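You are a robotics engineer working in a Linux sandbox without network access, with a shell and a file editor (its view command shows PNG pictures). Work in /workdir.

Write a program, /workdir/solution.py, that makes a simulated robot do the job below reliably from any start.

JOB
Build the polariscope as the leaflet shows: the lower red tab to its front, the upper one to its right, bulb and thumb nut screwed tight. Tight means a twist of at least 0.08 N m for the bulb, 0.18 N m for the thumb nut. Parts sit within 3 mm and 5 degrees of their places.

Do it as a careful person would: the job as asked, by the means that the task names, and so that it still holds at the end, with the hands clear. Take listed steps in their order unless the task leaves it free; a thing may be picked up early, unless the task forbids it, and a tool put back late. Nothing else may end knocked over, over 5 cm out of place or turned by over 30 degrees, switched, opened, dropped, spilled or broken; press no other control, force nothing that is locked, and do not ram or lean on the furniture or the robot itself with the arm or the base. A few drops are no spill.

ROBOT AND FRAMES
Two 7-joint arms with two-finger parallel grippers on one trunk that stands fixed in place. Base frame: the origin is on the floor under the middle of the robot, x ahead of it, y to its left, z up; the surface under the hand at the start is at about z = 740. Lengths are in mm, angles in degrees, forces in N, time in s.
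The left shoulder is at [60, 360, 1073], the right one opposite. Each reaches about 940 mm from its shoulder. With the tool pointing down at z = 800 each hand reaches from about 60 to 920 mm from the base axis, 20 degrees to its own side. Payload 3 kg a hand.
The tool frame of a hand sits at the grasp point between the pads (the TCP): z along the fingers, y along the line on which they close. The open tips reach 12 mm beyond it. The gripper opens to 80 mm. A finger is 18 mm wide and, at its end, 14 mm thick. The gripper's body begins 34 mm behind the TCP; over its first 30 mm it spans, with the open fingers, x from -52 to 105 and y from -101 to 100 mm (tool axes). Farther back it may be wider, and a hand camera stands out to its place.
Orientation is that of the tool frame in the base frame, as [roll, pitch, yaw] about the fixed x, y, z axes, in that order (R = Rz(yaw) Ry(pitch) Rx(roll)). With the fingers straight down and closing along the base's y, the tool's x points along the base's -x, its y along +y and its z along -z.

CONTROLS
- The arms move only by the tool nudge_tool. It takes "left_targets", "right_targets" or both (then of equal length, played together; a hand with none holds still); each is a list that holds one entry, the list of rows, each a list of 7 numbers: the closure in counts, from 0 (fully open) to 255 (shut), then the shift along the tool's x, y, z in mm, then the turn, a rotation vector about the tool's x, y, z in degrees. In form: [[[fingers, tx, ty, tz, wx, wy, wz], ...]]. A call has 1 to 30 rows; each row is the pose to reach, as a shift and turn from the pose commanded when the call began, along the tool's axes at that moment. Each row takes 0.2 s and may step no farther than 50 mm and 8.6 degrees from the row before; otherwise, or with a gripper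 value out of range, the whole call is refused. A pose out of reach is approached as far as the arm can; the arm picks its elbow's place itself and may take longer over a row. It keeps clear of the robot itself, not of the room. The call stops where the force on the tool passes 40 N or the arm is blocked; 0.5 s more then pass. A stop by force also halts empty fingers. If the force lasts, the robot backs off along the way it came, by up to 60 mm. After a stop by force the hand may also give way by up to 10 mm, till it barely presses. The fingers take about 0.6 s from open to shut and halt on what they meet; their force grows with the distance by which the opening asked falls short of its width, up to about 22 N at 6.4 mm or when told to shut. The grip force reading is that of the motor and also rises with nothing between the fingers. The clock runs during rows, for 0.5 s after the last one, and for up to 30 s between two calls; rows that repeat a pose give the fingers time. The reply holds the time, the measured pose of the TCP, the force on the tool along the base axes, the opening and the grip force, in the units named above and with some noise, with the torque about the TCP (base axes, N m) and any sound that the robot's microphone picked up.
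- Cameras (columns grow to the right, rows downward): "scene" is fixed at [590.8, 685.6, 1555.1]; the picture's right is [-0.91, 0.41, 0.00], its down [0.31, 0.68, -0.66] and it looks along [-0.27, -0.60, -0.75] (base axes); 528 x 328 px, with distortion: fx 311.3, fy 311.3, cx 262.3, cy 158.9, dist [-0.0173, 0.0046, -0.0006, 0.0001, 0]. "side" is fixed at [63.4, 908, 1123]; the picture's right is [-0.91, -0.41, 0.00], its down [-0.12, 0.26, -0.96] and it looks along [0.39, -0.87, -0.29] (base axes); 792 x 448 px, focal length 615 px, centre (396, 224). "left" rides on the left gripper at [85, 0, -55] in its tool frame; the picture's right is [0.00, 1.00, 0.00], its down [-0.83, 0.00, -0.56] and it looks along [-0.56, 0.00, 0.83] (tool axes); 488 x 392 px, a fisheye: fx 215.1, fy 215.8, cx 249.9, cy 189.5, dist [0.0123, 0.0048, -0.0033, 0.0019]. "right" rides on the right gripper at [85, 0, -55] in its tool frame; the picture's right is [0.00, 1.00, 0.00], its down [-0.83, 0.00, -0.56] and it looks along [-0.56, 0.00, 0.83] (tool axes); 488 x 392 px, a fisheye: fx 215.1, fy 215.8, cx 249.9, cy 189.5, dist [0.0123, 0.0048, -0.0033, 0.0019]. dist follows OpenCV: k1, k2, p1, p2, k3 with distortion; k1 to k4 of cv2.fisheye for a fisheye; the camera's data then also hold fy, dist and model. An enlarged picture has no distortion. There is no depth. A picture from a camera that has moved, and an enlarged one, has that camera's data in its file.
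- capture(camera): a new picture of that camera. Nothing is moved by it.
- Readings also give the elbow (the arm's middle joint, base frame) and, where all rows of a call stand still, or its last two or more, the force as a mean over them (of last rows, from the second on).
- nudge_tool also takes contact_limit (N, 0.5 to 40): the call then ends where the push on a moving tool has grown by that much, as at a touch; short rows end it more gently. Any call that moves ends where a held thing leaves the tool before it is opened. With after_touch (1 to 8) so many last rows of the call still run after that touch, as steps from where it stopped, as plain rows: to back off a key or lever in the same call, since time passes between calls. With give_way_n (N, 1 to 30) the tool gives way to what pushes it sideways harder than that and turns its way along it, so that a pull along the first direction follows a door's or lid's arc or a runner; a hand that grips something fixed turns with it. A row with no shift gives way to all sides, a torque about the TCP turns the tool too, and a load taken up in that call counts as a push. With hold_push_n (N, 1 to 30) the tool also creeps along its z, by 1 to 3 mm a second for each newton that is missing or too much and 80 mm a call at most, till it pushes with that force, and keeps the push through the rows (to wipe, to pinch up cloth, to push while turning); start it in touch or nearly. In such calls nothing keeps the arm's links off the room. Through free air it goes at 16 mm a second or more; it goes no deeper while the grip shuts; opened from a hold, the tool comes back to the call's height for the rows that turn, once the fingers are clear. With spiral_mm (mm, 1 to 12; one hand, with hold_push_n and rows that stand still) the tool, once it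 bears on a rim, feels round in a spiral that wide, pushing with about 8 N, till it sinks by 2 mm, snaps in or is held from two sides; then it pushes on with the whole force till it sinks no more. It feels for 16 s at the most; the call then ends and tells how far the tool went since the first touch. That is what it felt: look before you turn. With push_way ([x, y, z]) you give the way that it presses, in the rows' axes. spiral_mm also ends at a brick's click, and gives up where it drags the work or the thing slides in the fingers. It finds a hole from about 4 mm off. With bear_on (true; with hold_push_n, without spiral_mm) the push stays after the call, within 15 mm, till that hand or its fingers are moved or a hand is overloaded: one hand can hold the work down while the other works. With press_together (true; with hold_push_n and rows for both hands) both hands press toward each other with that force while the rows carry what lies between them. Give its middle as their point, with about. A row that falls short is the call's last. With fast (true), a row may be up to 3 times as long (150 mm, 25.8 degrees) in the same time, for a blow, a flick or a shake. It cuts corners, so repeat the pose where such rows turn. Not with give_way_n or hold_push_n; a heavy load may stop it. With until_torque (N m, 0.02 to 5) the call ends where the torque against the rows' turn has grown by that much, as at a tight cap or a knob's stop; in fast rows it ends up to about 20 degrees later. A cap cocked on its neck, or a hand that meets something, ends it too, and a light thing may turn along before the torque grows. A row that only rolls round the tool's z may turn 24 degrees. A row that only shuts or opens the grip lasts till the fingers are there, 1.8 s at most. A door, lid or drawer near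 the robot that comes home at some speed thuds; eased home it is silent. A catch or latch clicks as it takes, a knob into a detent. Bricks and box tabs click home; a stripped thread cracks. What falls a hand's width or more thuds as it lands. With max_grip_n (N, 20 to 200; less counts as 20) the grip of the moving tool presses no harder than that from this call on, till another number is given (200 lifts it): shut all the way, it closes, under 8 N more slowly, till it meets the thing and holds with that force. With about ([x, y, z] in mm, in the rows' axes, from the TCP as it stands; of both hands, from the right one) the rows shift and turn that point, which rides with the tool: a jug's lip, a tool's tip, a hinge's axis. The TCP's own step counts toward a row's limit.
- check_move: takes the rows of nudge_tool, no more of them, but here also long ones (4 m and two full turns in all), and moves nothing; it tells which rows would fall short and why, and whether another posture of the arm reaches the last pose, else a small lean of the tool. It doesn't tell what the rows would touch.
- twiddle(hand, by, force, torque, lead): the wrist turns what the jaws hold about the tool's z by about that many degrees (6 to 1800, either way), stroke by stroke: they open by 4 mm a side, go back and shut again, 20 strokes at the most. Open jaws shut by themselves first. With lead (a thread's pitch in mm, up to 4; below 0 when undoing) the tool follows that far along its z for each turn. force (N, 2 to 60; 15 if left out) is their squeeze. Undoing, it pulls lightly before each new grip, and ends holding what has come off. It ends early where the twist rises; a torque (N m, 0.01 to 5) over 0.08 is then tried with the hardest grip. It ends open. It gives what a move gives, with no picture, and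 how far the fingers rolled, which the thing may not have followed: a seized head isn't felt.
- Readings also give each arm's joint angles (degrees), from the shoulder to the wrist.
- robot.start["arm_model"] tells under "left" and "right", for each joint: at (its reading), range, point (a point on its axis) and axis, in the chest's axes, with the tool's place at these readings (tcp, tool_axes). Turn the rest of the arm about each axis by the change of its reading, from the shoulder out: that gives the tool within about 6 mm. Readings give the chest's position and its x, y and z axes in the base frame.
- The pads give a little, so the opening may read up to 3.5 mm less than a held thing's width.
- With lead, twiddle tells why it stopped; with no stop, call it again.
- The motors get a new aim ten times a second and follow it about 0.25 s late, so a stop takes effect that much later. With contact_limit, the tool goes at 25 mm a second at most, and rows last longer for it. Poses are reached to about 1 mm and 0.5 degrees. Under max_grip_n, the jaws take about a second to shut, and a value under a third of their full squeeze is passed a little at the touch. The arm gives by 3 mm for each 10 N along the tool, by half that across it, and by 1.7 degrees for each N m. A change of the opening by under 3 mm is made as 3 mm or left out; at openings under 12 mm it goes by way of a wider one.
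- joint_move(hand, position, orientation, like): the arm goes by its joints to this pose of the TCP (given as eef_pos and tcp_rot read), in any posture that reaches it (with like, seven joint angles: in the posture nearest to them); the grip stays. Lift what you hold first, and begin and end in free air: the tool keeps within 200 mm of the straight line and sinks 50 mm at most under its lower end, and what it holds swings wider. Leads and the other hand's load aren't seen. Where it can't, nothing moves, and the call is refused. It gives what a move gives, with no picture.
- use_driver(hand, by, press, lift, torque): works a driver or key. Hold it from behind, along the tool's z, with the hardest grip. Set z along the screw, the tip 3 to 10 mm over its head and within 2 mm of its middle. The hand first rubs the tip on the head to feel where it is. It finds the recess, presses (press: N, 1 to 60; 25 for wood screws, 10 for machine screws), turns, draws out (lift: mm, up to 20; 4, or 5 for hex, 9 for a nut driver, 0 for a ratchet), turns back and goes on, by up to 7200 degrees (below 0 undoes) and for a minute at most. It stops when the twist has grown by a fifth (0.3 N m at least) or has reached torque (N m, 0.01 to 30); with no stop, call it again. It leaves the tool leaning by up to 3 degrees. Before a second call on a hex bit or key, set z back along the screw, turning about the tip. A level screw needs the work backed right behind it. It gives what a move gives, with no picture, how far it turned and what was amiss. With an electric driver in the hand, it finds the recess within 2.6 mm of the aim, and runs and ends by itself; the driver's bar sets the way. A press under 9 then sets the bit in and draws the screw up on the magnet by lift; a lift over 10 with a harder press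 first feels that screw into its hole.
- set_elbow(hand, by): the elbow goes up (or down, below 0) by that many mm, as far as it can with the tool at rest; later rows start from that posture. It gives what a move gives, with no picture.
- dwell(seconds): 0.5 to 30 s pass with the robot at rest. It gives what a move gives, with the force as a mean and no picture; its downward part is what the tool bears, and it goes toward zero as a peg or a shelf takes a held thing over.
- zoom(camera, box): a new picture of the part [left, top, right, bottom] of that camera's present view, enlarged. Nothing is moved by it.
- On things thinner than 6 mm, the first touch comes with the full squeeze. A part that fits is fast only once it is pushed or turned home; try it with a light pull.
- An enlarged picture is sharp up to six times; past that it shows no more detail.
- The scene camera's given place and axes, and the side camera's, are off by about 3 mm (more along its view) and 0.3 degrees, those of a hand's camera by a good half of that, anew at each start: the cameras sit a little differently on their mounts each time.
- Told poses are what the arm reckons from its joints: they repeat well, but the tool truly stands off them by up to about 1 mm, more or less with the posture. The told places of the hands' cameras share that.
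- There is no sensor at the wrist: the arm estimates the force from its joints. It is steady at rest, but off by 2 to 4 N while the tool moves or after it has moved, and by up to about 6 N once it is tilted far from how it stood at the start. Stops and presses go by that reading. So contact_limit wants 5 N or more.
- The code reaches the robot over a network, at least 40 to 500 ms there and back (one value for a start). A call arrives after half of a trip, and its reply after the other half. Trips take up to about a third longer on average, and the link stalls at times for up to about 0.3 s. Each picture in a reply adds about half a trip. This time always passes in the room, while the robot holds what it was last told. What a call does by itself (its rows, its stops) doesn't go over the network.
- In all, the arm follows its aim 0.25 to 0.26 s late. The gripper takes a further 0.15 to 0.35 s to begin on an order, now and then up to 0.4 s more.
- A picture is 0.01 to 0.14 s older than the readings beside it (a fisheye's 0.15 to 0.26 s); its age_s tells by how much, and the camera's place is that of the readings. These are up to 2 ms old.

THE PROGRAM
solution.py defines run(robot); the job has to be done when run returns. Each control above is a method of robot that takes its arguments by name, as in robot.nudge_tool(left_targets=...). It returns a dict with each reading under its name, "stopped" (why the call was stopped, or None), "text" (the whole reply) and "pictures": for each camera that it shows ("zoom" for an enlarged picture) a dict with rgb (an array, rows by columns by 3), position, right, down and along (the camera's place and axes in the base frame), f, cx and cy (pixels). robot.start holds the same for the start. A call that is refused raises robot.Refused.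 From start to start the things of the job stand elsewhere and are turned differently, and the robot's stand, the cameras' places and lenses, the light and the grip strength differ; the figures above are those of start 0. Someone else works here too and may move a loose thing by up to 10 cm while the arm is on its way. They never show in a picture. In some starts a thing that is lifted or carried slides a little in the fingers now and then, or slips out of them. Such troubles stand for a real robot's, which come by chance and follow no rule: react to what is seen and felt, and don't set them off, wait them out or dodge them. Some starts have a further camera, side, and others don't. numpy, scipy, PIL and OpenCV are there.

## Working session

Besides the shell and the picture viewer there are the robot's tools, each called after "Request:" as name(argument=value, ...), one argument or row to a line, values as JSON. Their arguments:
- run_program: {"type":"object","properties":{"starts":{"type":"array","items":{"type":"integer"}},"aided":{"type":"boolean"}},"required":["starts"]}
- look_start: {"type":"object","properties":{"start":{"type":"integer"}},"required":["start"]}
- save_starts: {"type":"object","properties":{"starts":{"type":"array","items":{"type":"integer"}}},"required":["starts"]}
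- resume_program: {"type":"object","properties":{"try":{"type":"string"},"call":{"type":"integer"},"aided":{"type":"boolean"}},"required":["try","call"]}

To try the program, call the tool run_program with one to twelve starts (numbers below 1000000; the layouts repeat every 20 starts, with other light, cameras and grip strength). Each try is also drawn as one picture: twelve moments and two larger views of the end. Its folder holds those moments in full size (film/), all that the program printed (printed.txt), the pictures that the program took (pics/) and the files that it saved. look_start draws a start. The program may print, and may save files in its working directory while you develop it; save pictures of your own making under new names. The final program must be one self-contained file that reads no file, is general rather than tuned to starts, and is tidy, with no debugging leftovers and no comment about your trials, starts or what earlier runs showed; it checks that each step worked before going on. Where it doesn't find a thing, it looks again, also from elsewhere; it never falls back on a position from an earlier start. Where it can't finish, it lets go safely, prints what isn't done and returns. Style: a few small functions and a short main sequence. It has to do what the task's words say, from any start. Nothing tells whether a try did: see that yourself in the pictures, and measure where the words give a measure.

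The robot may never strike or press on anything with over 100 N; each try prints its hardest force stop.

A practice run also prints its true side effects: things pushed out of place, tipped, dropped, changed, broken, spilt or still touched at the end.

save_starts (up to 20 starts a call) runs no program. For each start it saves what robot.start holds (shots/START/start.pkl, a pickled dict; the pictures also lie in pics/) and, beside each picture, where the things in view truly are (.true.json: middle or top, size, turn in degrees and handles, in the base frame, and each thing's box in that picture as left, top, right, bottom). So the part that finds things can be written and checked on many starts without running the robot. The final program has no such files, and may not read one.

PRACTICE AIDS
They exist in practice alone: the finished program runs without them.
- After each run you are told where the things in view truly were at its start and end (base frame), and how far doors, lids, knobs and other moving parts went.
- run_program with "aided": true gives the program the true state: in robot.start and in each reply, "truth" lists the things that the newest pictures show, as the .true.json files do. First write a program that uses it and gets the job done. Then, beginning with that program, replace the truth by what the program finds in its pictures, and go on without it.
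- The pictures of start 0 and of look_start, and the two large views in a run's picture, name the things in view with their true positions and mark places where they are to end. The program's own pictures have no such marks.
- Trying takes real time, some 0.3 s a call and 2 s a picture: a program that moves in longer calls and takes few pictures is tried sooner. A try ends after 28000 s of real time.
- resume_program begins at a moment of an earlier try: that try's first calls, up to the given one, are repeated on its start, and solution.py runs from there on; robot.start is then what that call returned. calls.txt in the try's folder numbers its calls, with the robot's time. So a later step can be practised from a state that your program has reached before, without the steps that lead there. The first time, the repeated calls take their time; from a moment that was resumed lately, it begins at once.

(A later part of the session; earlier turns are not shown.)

Request:
run_program(
  starts=[172,173,174,175,176,177,178,179,180,181],
)

```text
start 172: the program ran to its end; ended at 825 s after 338 calls; force stops 0; side effects: none; picture: runs/065_start172/film.png
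truly, at the start (base frame, mm): lamp housing middle [639.0, 163.0, 771.0], turned -110.0 degrees; diffuser ring middle [665.0, 273.0, 749.0], turned -95.0 degrees; polarising filter middle [530.0, 158.0, 749.0], turned -133.0 degrees; stage ring middle [390.0, 215.0, 746.0], turned 171.0 degrees; conoscope rod middle [579.0, -214.0, 779.0], turned -94.0 degrees; square column middle [588.0, -89.0, 833.0], turned -94.0 degrees; filter arm middle [536.0, 323.0, 753.0], turned 135.0 degrees; polarising filter middle [757.0, -195.0, 749.0], turned 169.0 degrees; magnifier ring middle [489.0, -387.0, 746.0], turned -180.0 degrees; bulb middle [583.0, -154.0, 772.0], turned -94.0 degrees; thumb nut middle [520.0, -291.0, 748.0], turned 112.0 degrees; polariscope base middle [570.0, 20.0, 775.0], turned -90.0 degrees; leaflet middle [849.0, 85.0, 873.0], turned -84.0 degrees; parts rack middle [583.0, -154.0, 750.0], turned -94.0 degrees
truly, at the end (base frame, mm): lamp housing middle [543.0, 21.0, 805.0], turned -126.0 degrees; diffuser ring middle [543.0, 22.0, 839.0], turned -110.0 degrees; polarising filter middle [543.0, 15.0, 936.0], turned 0.0 degrees; stage ring middle [543.0, 22.0, 861.0], turned 170.0 degrees; conoscope rod middle [505.0, -22.0, 807.0], turned -61.0 degrees; square column middle [613.0, 20.0, 861.0], turned -90.0 degrees; filter arm middle [569.0, 21.0, 928.0], turned -91.0 degrees; polarising filter middle [537.0, 22.0, 852.0], turned -89.0 degrees; magnifier ring middle [543.0, 21.0, 945.0], turned -135.0 degrees; bulb middle [543.0, 21.0, 801.0], turned -101.0 degrees; thumb nut middle [611.0, 20.0, 950.0], turned -65.0 degrees

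start 173: the program ran to its end; ended at 788 s after 303 calls; force stops 0; side effects: none; picture: runs/065_start173/film.png
truly, at the start (base frame, mm): lamp housing middle [466.0, 97.0, 771.0], turned -32.0 degrees; diffuser ring middle [375.0, 206.0, 749.0], turned -10.0 degrees; polarising filter middle [425.0, -59.0, 749.0], turned -88.0 degrees; stage ring middle [590.0, 100.0, 746.0], turned -125.0 degrees; conoscope rod middle [653.0, -295.0, 779.0], turned -80.0 degrees; square column middle [631.0, -172.0, 833.0], turned -80.0 degrees; filter arm middle [628.0, 274.0, 753.0], turned 127.0 degrees; polarising filter middle [381.0, -399.0, 749.0], turned 154.0 degrees; magnifier ring middle [492.0, -256.0, 746.0], turned -128.0 degrees; bulb middle [642.0, -236.0, 772.0], turned -80.0 degrees; thumb nut middle [628.0, -421.0, 748.0], turned -38.0 degrees; parts rack middle [642.0, -236.0, 750.0], turned -80.0 degrees; polariscope base middle [570.0, -30.0, 775.0], turned -90.0 degrees; sample bag middle [892.0, 365.0, 750.0], turned -96.0 degrees; leaflet middle [843.0, -93.0, 873.0], turned -94.0 degrees
truly, at the end (base frame, mm): lamp housing middle [545.0, -30.0, 805.0], turned -2.0 degrees; diffuser ring middle [544.0, -30.0, 839.0], turned -39.0 degrees; polarising filter middle [544.0, -37.0, 936.0], turned 0.0 degrees; stage ring middle [545.0, -30.0, 860.0], turned -96.0 degrees; conoscope rod middle [508.0, -73.0, 807.0], turned 15.0 degrees; square column middle [614.0, -30.0, 861.0], turned -90.0 degrees; filter arm middle [571.0, -30.0, 928.0], turned -90.0 degrees; polarising filter middle [538.0, -30.0, 851.0], turned -90.0 degrees; magnifier ring middle [544.0, -31.0, 945.0], turned -113.0 degrees; bulb middle [545.0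, -30.0, 801.0], turned -145.0 degrees; thumb nut middle [613.0, -30.0, 950.0], turned 160.0 degrees; parts rack middle [642.0, -236.0, 750.0], turned -80.0 degrees
filter arm: the filter arm is not where it was

start 174: the program ran to its end; ended at 873 s after 378 calls; force stops 0; side effects: none; picture: runs/065_start174/film.png
truly, at the start (base frame, mm): lamp housing middle [590.0, 262.0, 771.0], turned -131.0 degrees; diffuser ring middle [492.0, 271.0, 749.0], turned 50.0 degrees; polarising filter middle [391.0, -18.0, 749.0], turned 176.0 degrees; stage ring middle [619.0, 162.0, 746.0], turned -160.0 degrees; conoscope rod middle [632.0, -352.0, 779.0], turned -92.0 degrees; square column middle [637.0, -227.0, 833.0], turned -92.0 degrees; filter arm middle [601.0, 45.0, 753.0], turned -95.0 degrees; polarising filter middle [673.0, -462.0, 749.0], turned -13.0 degrees; magnifier ring middle [486.0, -226.0, 746.0], turned -151.0 degrees; bulb middle [648.0, -183.0, 753.0], turned 89.0 degrees; thumb nut middle [557.0, -423.0, 748.0], turned -121.0 degrees; parts rack middle [634.0, -292.0, 750.0], turned -92.0 degrees; polariscope base middle [570.0, -80.0, 775.0], turned -90.0 degrees; leaflet middle [810.0, -41.0, 873.0], turned -94.0 degrees
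truly, at the end (base frame, mm): lamp housing middle [545.0, -81.0, 805.0], turned -161.0 degrees; diffuser ring middle [545.0, -81.0, 839.0], turned 20.0 degrees; polarising filter middle [539.0, -81.0, 852.0], turned -89.0 degrees; stage ring middle [546.0, -80.0, 861.0], turned 169.0 degrees; conoscope rod middle [507.0, -123.0, 807.0], turned -165.0 degrees; square column middle [614.0, -80.0, 861.0], turned -90.0 degrees; filter arm middle [571.0, -80.0, 928.0], turned -90.0 degrees; polarising filter middle [544.0, -86.0, 936.0], turned 0.0 degrees; magnifier ring middle [545.0, -80.0, 945.0], turned -151.0 degrees; bulb middle [545.0, -80.0, 801.0], turned -32.0 degrees; thumb nut middle [613.0, -80.0, 950.0], turned 79.0 degrees; parts rack middle [635.0, -291.0, 750.0], turned -92.0 degrees
bulb: the fingers shut to 0.0 mm on the bulb

start 175: the program ran to its end; ended at 1011 s after 406 calls; force stops 5, the hardest at 72 N; side effects: none; picture: runs/065_start175/film.png
truly, at the start (base frame, mm): lamp housing middle [516.0, 166.0, 771.0], turned -20.0 degrees; diffuser ring middle [525.0, 273.0, 749.0], turned 29.0 degrees; polarising filter middle [322.0, 75.0, 749.0], turned -24.0 degrees; stage ring middle [326.0, 234.0, 746.0], turned 162.0 degrees; conoscope rod middle [514.0, -271.0, 779.0], turned -95.0 degrees; square column middle [525.0, -147.0, 833.0], turned -95.0 degrees; filter arm middle [400.0, 395.0, 753.0], turned -173.0 degrees; polarising filter middle [300.0, -319.0, 749.0], turned 179.0 degrees; magnifier ring middle [546.0, -409.0, 746.0], turned 127.0 degrees; bulb middle [451.0, -88.0, 753.0], turned 105.0 degrees; thumb nut middle [295.0, -93.0, 748.0], turned -136.0 degrees; parts rack middle [520.0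, -211.0, 750.0], turned -95.0 degrees; polariscope base middle [470.0, 20.0, 775.0], turned -90.0 degrees; leaflet middle [721.0, 68.0, 873.0], turned -86.0 degrees; wipe box middle [810.0, -500.0, 770.0], turned -94.0 degrees
truly, at the end (base frame, mm): lamp housing middle [445.0, 17.0, 807.0], turned -51.0 degrees; diffuser ring middle [445.0, 13.0, 841.0], turned -6.0 degrees; polarising filter middle [438.0, 13.0, 853.0], turned -95.0 degrees; stage ring middle [445.0, 11.0, 863.0], turned 142.0 degrees; conoscope rod middle [408.0, -22.0, 807.0], turned -57.0 degrees; square column middle [626.0, 269.0, 754.0], turned 47.0 degrees; filter arm middle [547.0, 266.0, 764.0], turned 48.0 degrees; polarising filter middle [503.0, 174.0, 749.0], turned 48.0 degrees; magnifier ring middle [546.0, -409.0, 746.0], turned 127.0 degrees; bulb middle [445.0, 21.0, 801.0], turned 180.0 degrees; thumb nut middle [549.0, 313.0, 757.0], turned -127.0 degrees; parts rack middle [520.0, -211.0, 750.0], turned -95.0 degrees
bulb: it slipped out of the fingers
upper filter: the right arm did not get there (out of reach)
upper filter: the filter arm is not where it was
upper filter: the left arm did not get there (out of reach)
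upper filter: the left arm did not get there (stopped in row 3 (left hand): the force on the tool passed its limit at 46 N (the readings are from after the stop); the commanded pose is now the measured one)
upper filter: the left arm did not get there (out of reach)
upper filter: the left arm did not get there (stopped in row 3 (left hand): the force on the tool passed its limit at 45 N (the readings are from after the stop); the commanded pose is now the measured one)
upper filter: the left arm did not get there (out of reach)
upper filter: the left arm did not get there (stopped in row 3 (left hand): the force on the tool passed its limit at 56 N (the readings are from after the stop); the commanded pose is now the measured one)
upper filter: the left arm did not get there (stopped in row 5 (left hand): the force on the tool passed its limit at 72 N (the readings are from after the stop); the commanded pose is now the measured one)
Not done: upper filter, magnifier

start 176: the program ran to its end; ended at 728 s after 329 calls; force stops 0; side effects: none; picture: runs/065_start176/film.png
truly, at the start (base frame, mm): lamp housing middle [570.0, 350.0, 771.0], turned -32.0 degrees; diffuser ring middle [656.0, 205.0, 749.0], turned -36.0 degrees; polarising filter middle [375.0, 69.0, 749.0], turned -88.0 degrees; stage ring middle [462.0, 143.0, 746.0], turned -84.0 degrees; conoscope rod middle [534.0, -319.0, 779.0], turned -71.0 degrees; square column middle [493.0, -201.0, 833.0], turned -71.0 degrees; filter arm middle [408.0, 328.0, 753.0], turned 70.0 degrees; polarising filter middle [347.0, -177.0, 749.0], turned 23.0 degrees; magnifier ring middle [385.0, -74.0, 746.0], turned 162.0 degrees; bulb middle [553.0, -377.0, 753.0], turned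 -24.0 degrees; thumb nut middle [405.0, -354.0, 748.0], turned -132.0 degrees; leaflet middle [775.0, -136.0, 873.0], turned -79.0 degrees; parts rack middle [514.0, -263.0, 750.0], turned -71.0 degrees; polariscope base middle [520.0, -30.0, 775.0], turned -90.0 degrees; sample bag middle [842.0, 365.0, 750.0], turned -96.0 degrees
truly, at the end (base frame, mm): lamp housing middle [495.0, -31.0, 805.0], turned -77.0 degrees; diffuser ring middle [495.0, -31.0, 839.0], turned -63.0 degrees; polarising filter middle [493.0, -36.0, 936.0], turned -1.0 degrees; stage ring middle [494.0, -31.0, 860.0], turned -100.0 degrees; conoscope rod middle [457.0, -73.0, 807.0], turned 15.0 degrees; square column middle [564.0, -30.0, 861.0], turned -90.0 degrees; filter arm middle [520.0, -30.0, 928.0], turned -90.0 degrees; polarising filter middle [488.0, -31.0, 851.0], turned -92.0 degrees; magnifier ring middle [493.0, -29.0, 945.0], turned 147.0 degrees; bulb middle [494.0, -30.0, 801.0], turned -31.0 degrees; thumb nut middle [562.0, -30.0, 950.0], turned 71.0 degrees; parts rack middle [514.0, -263.0, 750.0], turned -71.0 degrees

start 177: the program ran to its end; ended at 704 s after 294 calls; force stops 0; side effects: none; picture: runs/065_start177/film.png
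truly, at the start (base frame, mm): lamp housing middle [601.0, 116.0, 771.0], turned -150.0 degrees; diffuser ring middle [471.0, 131.0, 749.0], turned 154.0 degrees; polarising filter middle [365.0, 186.0, 749.0], turned -174.0 degrees; stage ring middle [630.0, 237.0, 746.0], turned -88.0 degrees; conoscope rod middle [559.0, -300.0, 779.0], turned -82.0 degrees; square column middle [541.0, -176.0, 833.0], turned -82.0 degrees; filter arm middle [491.0, 273.0, 753.0], turned 122.0 degrees; polarising filter middle [379.0, -189.0, 749.0], turned 17.0 degrees; magnifier ring middle [374.0, -444.0, 746.0], turned -5.0 degrees; bulb middle [550.0, -241.0, 772.0], turned -82.0 degrees; thumb nut middle [470.0, -412.0, 748.0], turned -37.0 degrees; parts rack middle [550.0, -241.0, 750.0], turned -82.0 degrees; polariscope base middle [520.0, -30.0, 775.0], turned -90.0 degrees; leaflet middle [812.0, -4.0, 873.0], turned -95.0 degrees; wipe box middle [860.0, -550.0, 770.0], turned -94.0 degrees
truly, at the end (base frame, mm): lamp housing middle [494.0, -30.0, 805.0], turned -166.0 degrees; diffuser ring middle [493.0, -31.0, 839.0], turned 138.0 degrees; polarising filter middle [494.0, -36.0, 936.0], turned 0.0 degrees; stage ring middle [494.0, -30.0, 860.0], turned -119.0 degrees; conoscope rod middle [457.0, -73.0, 807.0], turned 15.0 degrees; square column middle [564.0, -30.0, 861.0], turned -90.0 degrees; filter arm middle [520.0, -30.0, 928.0], turned -90.0 degrees; polarising filter middle [487.0, -30.0, 851.0], turned -91.0 degrees; magnifier ring middle [494.0, -30.0, 945.0], turned 39.0 degrees; bulb middle [494.0, -30.0, 801.0], turned -11.0 degrees; thumb nut middle [562.0, -30.0, 950.0], turned 157.0 degrees; parts rack middle [551.0, -240.0, 750.0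], turned -82.0 degrees

start 178: the program ran to its end; ended at 758 s after 324 calls; force stops 0; side effects: none; picture: runs/065_start178/film.png
truly, at the start (base frame, mm): lamp housing middle [558.0, 142.0, 771.0], turned -166.0 degrees; diffuser ring middle [359.0, -52.0, 749.0], turned 68.0 degrees; polarising filter middle [367.0, 103.0, 749.0], turned -92.0 degrees; stage ring middle [458.0, 285.0, 746.0], turned 150.0 degrees; conoscope rod middle [550.0, -260.0, 779.0], turned -90.0 degrees; square column middle [550.0, -135.0, 833.0], turned -90.0 degrees; filter arm middle [435.0, 427.0, 753.0], turned -7.0 degrees; polarising filter middle [673.0, -334.0, 749.0], turned -77.0 degrees; magnifier ring middle [442.0, -135.0, 746.0], turned -89.0 degrees; bulb middle [651.0, 1.0, 753.0], turned -96.0 degrees; thumb nut middle [381.0, -173.0, 748.0], turned -83.0 degrees; parts rack middle [550.0, -200.0, 750.0], turned -90.0 degrees; polariscope base middle [520.0, 20.0, 775.0], turned -90.0 degrees; leaflet middle [804.0, 2.0, 873.0], turned -94.0 degrees; sample bag middle [842.0, 415.0, 750.0], turned -96.0 degrees
truly, at the end (base frame, mm): lamp housing middle [494.0, 20.0, 805.0], turned -151.0 degrees; diffuser ring middle [494.0, 20.0, 839.0], turned 68.0 degrees; polarising filter middle [488.0, 20.0, 852.0], turned -91.0 degrees; stage ring middle [495.0, 20.0, 861.0], turned 120.0 degrees; conoscope rod middle [457.0, -23.0, 807.0], turned -75.0 degrees; square column middle [563.0, 20.0, 861.0], turned -90.0 degrees; filter arm middle [520.0, 20.0, 928.0], turned -90.0 degrees; polarising filter middle [493.0, 14.0, 936.0], turned 0.0 degrees; magnifier ring middle [493.0, 20.0, 945.0], turned -74.0 degrees; bulb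 middle [494.0, 20.0, 801.0], turned -32.0 degrees; thumb nut middle [562.0, 20.0, 950.0], turned 89.0 degrees; parts rack middle [550.0, -200.0, 750.0], turned -90.0 degrees
upper filter: the upper filter is not where it was

start 179: the program ran to its end; ended at 804 s after 349 calls; force stops 0; side effects: none; picture: runs/065_start179/film.png
truly, at the start (base frame, mm): lamp housing middle [626.0, 204.0, 771.0], turned 173.0 degrees; diffuser ring middle [615.0, 322.0, 749.0], turned 6.0 degrees; polarising filter middle [470.0, -71.0, 749.0], turned 89.0 degrees; stage ring middle [436.0, 206.0, 746.0], turned -69.0 degrees; conoscope rod middle [586.0, -227.0, 779.0], turned -91.0 degrees; square column middle [589.0, -102.0, 833.0], turned -91.0 degrees; filter arm middle [655.0, 470.0, 753.0], turned 11.0 degrees; polarising filter middle [396.0, 82.0, 749.0], turned 179.0 degrees; magnifier ring middle [423.0, -218.0, 746.0], turned -89.0 degrees; bulb middle [661.0, -105.0, 753.0], turned -23.0 degrees; thumb nut middle [519.0, -201.0, 748.0], turned -132.0 degrees; parts rack middle [588.0, -167.0, 750.0], turned -91.0 degrees; polariscope base middle [570.0, 70.0, 775.0], turned -90.0 degrees; leaflet middle [811.0, 58.0, 873.0], turned -90.0 degrees
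truly, at the end (base frame, mm): lamp housing middle [544.0, 70.0, 805.0], turned 158.0 degrees; diffuser ring middle [544.0, 70.0, 839.0], turned -24.0 degrees; polarising filter middle [538.0, 69.0, 852.0], turned -90.0 degrees; stage ring middle [544.0, 70.0, 861.0], turned -84.0 degrees; conoscope rod middle [507.0, 27.0, 807.0], turned -75.0 degrees; square column middle [614.0, 70.0, 861.0], turned -90.0 degrees; filter arm middle [570.0, 70.0, 928.0], turned -90.0 degrees; polarising filter middle [544.0, 64.0, 936.0], turned 0.0 degrees; magnifier ring middle [544.0, 71.0, 947.0], turned -55.0 degrees; bulb middle [544.0, 70.0, 801.0], turned -36.0 degrees; thumb nut middle [613.0, 70.0, 950.0], turned 77.0 degrees; parts rack middle [588.0, -167.0, 750.0], turned -91.0 degrees

start 180: the program ran to its end; ended at 819 s after 333 calls; force stops 0; side effects: none; picture: runs/065_start180/film.png
truly, at the start (base frame, mm): lamp housing middle [310.0, 74.0, 771.0], turned 14.0 degrees; diffuser ring middle [471.0, 254.0, 749.0], turned 77.0 degrees; polarising filter middle [549.0, 109.0, 749.0], turned 47.0 degrees; stage ring middle [358.0, 214.0, 746.0], turned -137.0 degrees; conoscope rod middle [516.0, -331.0, 779.0], turned -80.0 degrees; square column middle [495.0, -208.0, 833.0], turned -80.0 degrees; filter arm middle [459.0, 405.0, 753.0], turned -2.0 degrees; polarising filter middle [283.0, -36.0, 749.0], turned -179.0 degrees; magnifier ring middle [328.0, -325.0, 746.0], turned 165.0 degrees; bulb middle [399.0, -134.0, 753.0], turned 98.0 degrees; thumb nut middle [272.0, -220.0, 748.0], turned 24.0 degrees; parts rack middle [506.0, -272.0, 750.0], turned -80.0 degrees; polariscope base middle [470.0, -30.0, 775.0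], turned -90.0 degrees; leaflet middle [735.0, 9.0, 873.0], turned -89.0 degrees; sample bag middle [792.0, 365.0, 750.0], turned -96.0 degrees; wipe box middle [810.0, -550.0, 770.0], turned -94.0 degrees
truly, at the end (base frame, mm): lamp housing middle [444.0, -30.0, 805.0], turned 0.0 degrees; diffuser ring middle [445.0, -29.0, 839.0], turned 46.0 degrees; polarising filter middle [444.0, -36.0, 936.0], turned 0.0 degrees; stage ring middle [445.0, -30.0, 860.0], turned -152.0 degrees; conoscope rod middle [407.0, -72.0, 807.0], turned 14.0 degrees; square column middle [514.0, -30.0, 861.0], turned -90.0 degrees; filter arm middle [471.0, -30.0, 928.0], turned -90.0 degrees; polarising filter middle [439.0, -30.0, 851.0], turned -91.0 degrees; magnifier ring middle [444.0, -30.0, 946.0], turned -179.0 degrees; bulb middle [445.0, -30.0, 801.0], turned 3.0 degrees; thumb nut middle [513.0, -30.0, 950.0], turned -138.0 degrees; parts rack middle [506.0, -272.0, 750.0], turned -80.0 degrees
magnifier: the magnifier is not where it was

start 181: the program ran to its end; ended at 772 s after 338 calls; force stops 0; side effects: none; picture: runs/065_start181/film.png
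truly, at the start (base frame, mm): lamp housing middle [507.0, 83.0, 771.0], turned -178.0 degrees; diffuser ring middle [633.0, 203.0, 749.0], turned 134.0 degrees; polarising filter middle [391.0, 125.0, 749.0], turned -14.0 degrees; stage ring middle [288.0, 95.0, 746.0], turned -125.0 degrees; conoscope rod middle [524.0, -345.0, 779.0], turned -98.0 degrees; square column middle [541.0, -221.0, 833.0], turned -98.0 degrees; filter arm middle [408.0, 295.0, 753.0], turned -109.0 degrees; polarising filter middle [326.0, -212.0, 749.0], turned -4.0 degrees; magnifier ring middle [293.0, -23.0, 746.0], turned -103.0 degrees; bulb middle [440.0, -168.0, 753.0], turned 116.0 degrees; thumb nut middle [414.0, -250.0, 748.0], turned -125.0 degrees; leaflet middle [710.0, -149.0, 873.0], turned -94.0 degrees; parts rack middle [532.0, -285.0, 750.0], turned -98.0 degrees; polariscope base middle [470.0, -30.0, 775.0], turned -90.0 degrees; sample bag middle [792.0, 365.0, 750.0], turned -96.0 degrees; wipe box middle [810.0, -550.0, 770.0], turned -94.0 degrees
truly, at the end (base frame, mm): lamp housing middle [445.0, -29.0, 805.0], turned 151.0 degrees; diffuser ring middle [444.0, -29.0, 839.0], turned 104.0 degrees; polarising filter middle [438.0, -29.0, 852.0], turned -91.0 degrees; stage ring middle [445.0, -28.0, 861.0], turned -141.0 degrees; conoscope rod middle [408.0, -73.0, 807.0], turned -91.0 degrees; square column middle [514.0, -30.0, 861.0], turned -90.0 degrees; filter arm middle [471.0, -29.0, 928.0], turned -90.0 degrees; polarising filter middle [444.0, -36.0, 936.0], turned 0.0 degrees; magnifier ring middle [445.0, -29.0, 946.0], turned -104.0 degrees; bulb middle [445.0, -30.0, 801.0], turned -30.0 degrees; thumb nut middle [513.0, -30.0, 950.0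], turned 55.0 degrees; parts rack middle [532.0, -285.0, 750.0], turned -98.0 degrees
lamp housing: the lamp housing is not where it was
```

```bash
cd /workdir; ls runs | tail -30; cat runs/065_start175/printed.txt; cat runs/065_start175/calls.txt | cut -c1-260 | tail -120
```

```text
061_start156
061_start157
061_start161
062_start145
063_start142
063_start147
063_start150
063_start155
063_start158
063_start161
064_start162
064_start163
064_start164
064_start165
064_start166
064_start167
064_start168
064_start169
064_start170
064_start171
065_start172
065_start173
065_start174
065_start175
065_start176
065_start177
065_start178
065_start179
065_start180
065_start181
bulb: it slipped out of the fingers
upper filter: the right arm did not get there (out of reach)
upper filter: the filter arm is not where it was
upper filter: the left arm did not get there (out of reach)
upper filter: the left arm did not get there (stopped in row 3 (left hand): the force on the tool passed its limit at 46 N (the readings are from after the stop); the commanded pose is now the measured one)
upper filter: the left arm did not get there (out of reach)
upper filter: the left arm did not get there (stopped in row 3 (left hand): the force on the tool passed its limit at 45 N (the readings are from after the stop); the commanded pose is now the measured one)
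upper filter: the left arm did not get there (out of reach)
upper filter: the left arm did not get there (stopped in row 3 (left hand): the force on the tool passed its limit at 56 N (the readings are from after the stop); the commanded pose is now the measured one)
upper filter: the left arm did not get there (stopped in row 5 (left hand): the force on the tool passed its limit at 72 N (the readings are from after the stop); the commanded pose is now the measured one)
Not done: upper filter, magnifier
287 703.9 s nudge_tool
288 704.1 s zoom
289 705.0 s zoom
290 708.1 s nudge_tool
291 709.8 s nudge_tool
292 711.5 s nudge_tool
293 712.6 s nudge_tool
294 714.2 s nudge_tool
295 715.5 s nudge_tool
296 718.3 s nudge_tool
297 721.0 s nudge_tool
298 726.3 s nudge_tool
299 731.5 s nudge_tool
300 736.4 s nudge_tool
301 741.3 s nudge_tool
302 746.2 s nudge_tool
303 751.2 s nudge_tool
304 756.3 s nudge_tool
305 761.5 s nudge_tool
306 766.6 s nudge_tool
307 771.7 s nudge_tool
308 776.9 s nudge_tool
309 777.8 s nudge_tool
310 779.3 s nudge_tool
311 785.4 s nudge_tool
312 786.8 s nudge_tool
313 790.3 s nudge_tool
314 791.8 s nudge_tool
315 795.3 s nudge_tool
316 796.8 s nudge_tool
317 799.6 s nudge_tool
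318 801.1 s nudge_tool
319 802.2 s nudge_tool
320 803.8 s nudge_tool
321 804.7 s nudge_tool
322 806.2 s nudge_tool
323 807.4 s nudge_tool
324 809.0 s nudge_tool
325 811.4 s nudge_tool
326 811.7 s zoom
327 815.5 s nudge_tool
328 818.4 s nudge_tool
329 820.0 s set_elbow
330 824.4 s nudge_tool
331 824.6 s zoom
332 827.3 s nudge_tool
333 830.6 s nudge_tool
334 832.2 s nudge_tool
335 834.0 s nudge_tool
336 837.8 s nudge_tool
337 841.3 s nudge_tool
338 844.9 s nudge_tool
339 845.1 s zoom
340 845.9 s zoom
341 852.6 s nudge_tool
342 856.7 s nudge_tool
343 860.7 s nudge_tool
344 866.5 s nudge_tool
345 867.5 s set_elbow
346 869.2 s nudge_tool
347 870.2 s nudge_tool
348 873.5 s nudge_tool
349 874.9 s nudge_tool
350 876.4 s nudge_tool
351 877.7 s nudge_tool
352 879.8 s joint_move
353 882.1 s nudge_tool
354 883.2 s set_elbow
355 884.2 s nudge_tool
356 886.3 s nudge_tool
357 894.5 s joint_move
358 898.5 s nudge_tool
359 902.3 s nudge_tool
360 906.0 s nudge_tool
361 909.8 s nudge_tool
362 912.7 s nudge_tool
363 913.0 s zoom
364 915.7 s nudge_tool
365 919.1 s nudge_tool
366 921.1 s nudge_tool
367 922.9 s nudge_tool
368 925.2 s nudge_tool
369 925.5 s zoom
370 930.3 s nudge_tool
371 933.0 s nudge_tool
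372 936.0 s nudge_tool
373 937.1 s nudge_tool
374 938.9 s nudge_tool
375 940.4 s nudge_tool
376 943.1 s nudge_tool
377 947.2 s nudge_tool
378 947.5 s zoom
379 950.9 s nudge_tool
380 951.1 s zoom
381 954.3 s nudge_tool
382 958.6 s nudge_tool
383 958.8 s zoom
384 962.2 s nudge_tool
385 962.5 s zoom
386 968.8 s nudge_tool
387 972.2 s nudge_tool
388 974.8 s nudge_tool
389 975.0 s zoom
390 977.6 s nudge_tool
391 980.1 s nudge_tool
392 983.3 s nudge_tool
393 983.6 s zoom
394 986.3 s nudge_tool
395 988.7 s nudge_tool
396 992.0 s nudge_tool
397 992.2 s zoom
398 994.9 s nudge_tool
399 998.2 s nudge_tool
400 998.5 s zoom
401 1000.2 s nudge_tool
402 1003.2 s nudge_tool
403 1003.4 s zoom
404 1005.6 s nudge_tool
405 1008.5 s nudge_tool
406 1011.1 s nudge_tool
```

```bash
cd /workdir; wc -l src/*; cat src/d_hand.py
```

```text
   91 src/a_geom.py
  232 src/b_shapes.py
  214 src/c_vision.py
  193 src/d_hand.py
  247 src/e_bench.py
  654 src/f_job.py
 1631 total


# ---------------------------------------------------------------- one arm

SHOULDER = {'left': np.array([60.0, 360.0, 1073.0]), 'right': np.array([60.0, -360.0, 1073.0])}
SIGN = {'left': 1, 'right': -1}
UPPER_ARM, FOREARM, FOREARM_KINK, WRIST_HEIGHT, WRIST_OFFSET = 326.6, 392.8, 12.1, 207.0, 88.0


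class Posture:
    """How an arm stands, elbow up, with its tool at a pose."""

    def __init__(self, side, pose):
        axis = pose[:3, 2]
        flange = pose[:3, 3] - WRIST_HEIGHT * axis - SHOULDER[side]
        outward = unit(flange * (1, 1, 0))
        for _ in range(5):
            wrist = flange - WRIST_OFFSET * outward
            self.stretch, level = np.linalg.norm(wrist), unit(wrist * (1, 1, 0))
            inner = (self.stretch ** 2 + FOREARM ** 2 - UPPER_ARM ** 2) / (2 * self.stretch * FOREARM)
            pitch = np.arcsin(wrist[2] / self.stretch) - np.arccos(np.clip(inner, -1, 1)) - np.radians(FOREARM_KINK)
            forearm, across = np.cos(pitch) * level + np.sin(pitch) * UP, np.cross(UP, level)
            hinge = unit(np.cross(forearm, axis))
            if hinge @ across < 0 and angle(forearm, axis) < 50:
                hinge = -hinge
            outward = np.cross(axis, hinge)
        self.twist = angle(hinge, across)
        self.bend = np.degrees(np.arctan2(forearm @ outward, forearm @ axis))
        roll = SIGN[side] * bearing([-pose[:3, 0] @ outward, -pose[:3, 0] @ hinge])
        self.roll = wrap(roll + 45) - 45
        self.heading = bearing(level) + SIGN[side] * self.roll
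        self.links = SHOULDER[side] + np.array([flange, wrist] + [wrist - k * forearm for k in (60, 120, 180)])

    def slack(self):
        """How far the posture is from the arm's limits; below 0 it is out of reach."""
        return min((708 - self.stretch) / 50, (self.stretch - 225) / 100, (self.bend + 22) / 40,
                   (65 - self.twist) / 50, (153 - abs(self.roll + 45)) / 25, 1)


def swing(side, start, end):
    """Poses from one to the other, turning the way round that the wrist allows."""
    about_up = Posture(side, end).heading - Posture(side, start).heading
    rest = turn_of(between(upright(yaw=about_up) @ start, end))
    count = int(max(np.linalg.norm(end[:3, 3] - start[:3, 3]) / 35, (abs(about_up) + np.linalg.norm(rest)) / 7.5)) + 1
    poses = [upright(yaw=t * about_up) @ start @ frame(turn=t * rest) for t in np.linspace(0, 1, count + 1)]
    for pose, position in zip(poses, np.linspace(start[:3, 3], end[:3, 3], count + 1)):
        pose[:3, 3] = position
    return poses


def straight(start, end, step):
    change = between(start, end)
    shift, turn = change[:3, 3], turn_of(change)
    count = int(max(np.linalg.norm(shift) / step, np.linalg.norm(turn) / 7.5)) + 1
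    return [start @ frame(t * shift, t * turn) for t in np.linspace(0, 1, count + 1)[1:]]


class Hand:
    def __init__(self, robot, side):
        self.robot, self.side, self.reply = robot, side, robot.start
        self.lens = robot.start['pictures'][side]
        axes = np.transpose([self.lens[key] for key in ('right', 'down', 'along')])
        camera = frame(self.lens['position'], np.degrees(Rotation.from_matrix(axes).as_rotvec()))
        self.mount = between(self.pose, camera)
        self.gap = 80.0       # the opening asked for
        self.part = None      # what the fingers hold
        self.hold = None      # that part's pose in the tool frame

    def reading(self, name):
        return self.reply[f'{self.side}_{name}']

    @property
    def pose(self):
        turn = Rotation.from_euler('xyz', self.reading('tcp_rot'), degrees=True).as_rotvec()
        return frame(self.reading('eef_pos'), np.degrees(turn))

    def bodies(self, pose):
        """The fingers and what they hold, each a shape with its pose, for a tool at `pose`."""
        return [(fingers(self.reading('opening')), pose)] + ([(self.part.shape, pose @ self.hold)] if self.part else [])

    def cloud(self):
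        """Points that cover the hand and its load, in the tool frame."""
        return np.vstack([PALM.skin] + [apply(pose, shape.skin) for shape, pose in self.bodies(np.eye(4))])

    def sag(self):
        """How much deeper the held part would hang if it swung round between the pads."""
        points = apply(self.hold, self.part.shape.skin)
        return np.linalg.norm(points[:, ::2], axis=1).max() - points[:, 2].max()

    def send(self, shifts, gaps=None, **options):
        """One call, each row a pose relative to the present one. Gives why it stopped, if it did."""
        rows = [[float(x) for x in (255 * (1 - gap / 80), *shift[:3, 3], *turn_of(shift))]
                for shift, gap in zip(shifts, gaps or [self.gap] * len(shifts))]
        self.reply = self.robot.nudge_tool(**{self.side + '_targets': [rows]}, **options)
        if self.part and ('left the tool' in str(self.reply['stopped']) or self.reading('opening') < 3):
            self.part.trail = list(np.linspace(self.part.pose, self.pose @ self.hold, 4))
            self.part.pose, self.part = None, None
            raise Lost('it slipped out of the fingers')
        return self.reply['stopped']

    def follow(self, poses, settle=2):
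        for i in range(0, len(poses), 21):
            batch = straight(self.pose, poses[i], 45) + poses[i + 1:i + 21]
            stopped = self.send([between(self.pose, pose) for pose in batch + batch[-1:] * settle])
            if stopped or np.linalg.norm(self.pose[:3, 3] - batch[-1][:3, 3]) > 8:
                raise Trouble(f'the {self.side} arm did not get there ({stopped or "out of reach"})')

    def move(self, pose, step=20.0, settle=2):
        self.follow(straight(self.pose, pose, step), settle)

    def feel(self, pose, limit=8.0, step=3.0):
        """Moves till the pose or a touch, and leaves no push on what it met. Tells whether the touch stopped it."""
        start = self.pose
        step = max(step, np.linalg.norm(pose[:3, 3] - start[:3, 3]) / 25)
        stopped = self.send([between(start, p) for p in straight(start, pose, step) + [pose]], contact_limit=limit)
        if not stopped and self.pose[2, 3] > pose[2, 3] + 1:
            self.send([between(pose, raised(pose, self.pose[2, 3] - pose[2, 3]))] * 2)
        return bool(stopped)

    def bear_down(self, shifts, **options):
        """Presses down lightly while the tool goes through these shifts, given along the base's axes."""
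        axes = self.pose[:3, :3]
        down = [float(x) for x in -UP @ axes]
        self.send([frame(shift @ axes) for shift in shifts], hold_push_n=10, push_way=down, **options)

    def set_gap(self, gap):
        self.gap = min(gap, 80.0)
        self.send([np.eye(4)] * 2)
        return self.reading('opening')

    def spin(self, by, lead):
        """One quick stroke along a thread: shuts, turns, opens and turns back."""
        turns = np.linspace(0, by, int(by / 22) + 2)
        forth = [frame((0, 0, lead * turn / 360), (0, 0, turn)) for turn in turns]
        back = [frame(forth[-1][:3, 3], (0, 0, turn)) for turn in turns[::-1]]
        return self.send(forth + back, [0] * len(forth) + [self.gap] * len(back))

    def tighten(self, by, lead, torque):
        """Turns slowly along a thread till the twist has grown by `torque`. Gives how far it turned."""
        start, turns = self.pose, np.linspace(0, by, int(by / 7) + 2)[1:]
        self.send([frame((0, 0, lead * turn / 360), (0, 0, turn)) for turn in turns], until_torque=torque)
        return turn_of(between(start, self.pose))[2]

    def elbow_aside(self):
        """How far the elbow has swung from over the line between shoulder and wrist."""
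        level = unit((Posture(self.side, self.pose).links[1] - SHOULDER[self.side]) * (1, 1, 0))
        return abs(np.cross(UP, level) @ (self.reading('elbow') - SHOULDER[self.side]))

    def raise_elbow(self):
        if self.elbow_aside() > 60:
            self.reply = self.robot.set_elbow(hand=self.side, by=250)

    def winding(self):
        """How far the joints of the shoulder have wandered from their plain posture, in degrees."""
        turn, _, twist = np.abs(self.reading('joint angles')[:3])
        return max(twist, turn - 20)

    def unwind(self):
        """Brings the joints back to their plain posture, with the hand up in free air and its fingers down."""
        start = self.pose
        high = raised(start, max(1020 - apply(start, self.cloud())[:, 2].min(), 0))
        self.send([between(start, pose) for pose in straight(start, high, 35)])
        goal = plumb(high)
        like, posture = np.array(self.reading('joint angles'), float), Posture(self.side, goal)
        like[::2] = -SIGN[self.side] * bearing(posture.links[1] - SHOULDER[self.side]), 0, 0, posture.roll
        angles = Rotation.from_matrix(goal[:3, :3]).as_euler('xyz', degrees=True)
        with suppress(self.robot.Refused):
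            self.reply = self.robot.joint_move(hand=self.side, position=goal[:3, 3].tolist(),
                                               orientation=angles.tolist(), like=like.tolist())

    def zoom(self, box, blockers=()):
        picture = self.robot.zoom(camera=self.side, box=[float(x) for x in box])['pictures']['zoom']
        return View(picture, self.pose @ self.mount, blockers)

    def look(self, points, margin=6.0, blockers=()):
        """An enlarged picture that holds these points."""
        local = apply(np.linalg.inv(self.pose @ self.mount), points)
        off_axis = np.arctan2(np.linalg.norm(local[:, :2], axis=1), local[:, 2])
        pixels = unit(local[:, :2]) * (self.lens['f'] * off_axis)[:, None] + (self.lens['cx'], self.lens['cy'])
        size = np.array(self.lens['rgb'].shape[1::-1])
        scale = self.lens['f'] / np.linalg.norm(local.mean(0))
        half = np.clip(max(np.ptp(pixels, axis=0).max() / 2 + margin * scale, 45 * scale), 40, 160)
        middle = np.clip((pixels.min(0) + pixels.max(0)) / 2, half, size - half)
        return self.zoom([*(middle - half), *(middle + half)], blockers)

    def calibrate(self):
        """Finds where the camera truly sits, from where it sees the finger pads."""
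        pads = Pads(self.set_gap(40))
        view = self.look(apply(self.pose, pads.skin), margin=7)
        seen, support = fit([view], pads, self.pose, (2, 2, 2.5, 0, 0, 0.15), self.pose)
        if support > 0.6:
            self.mount = between(seen, view.camera)
        return support > 0.6
```

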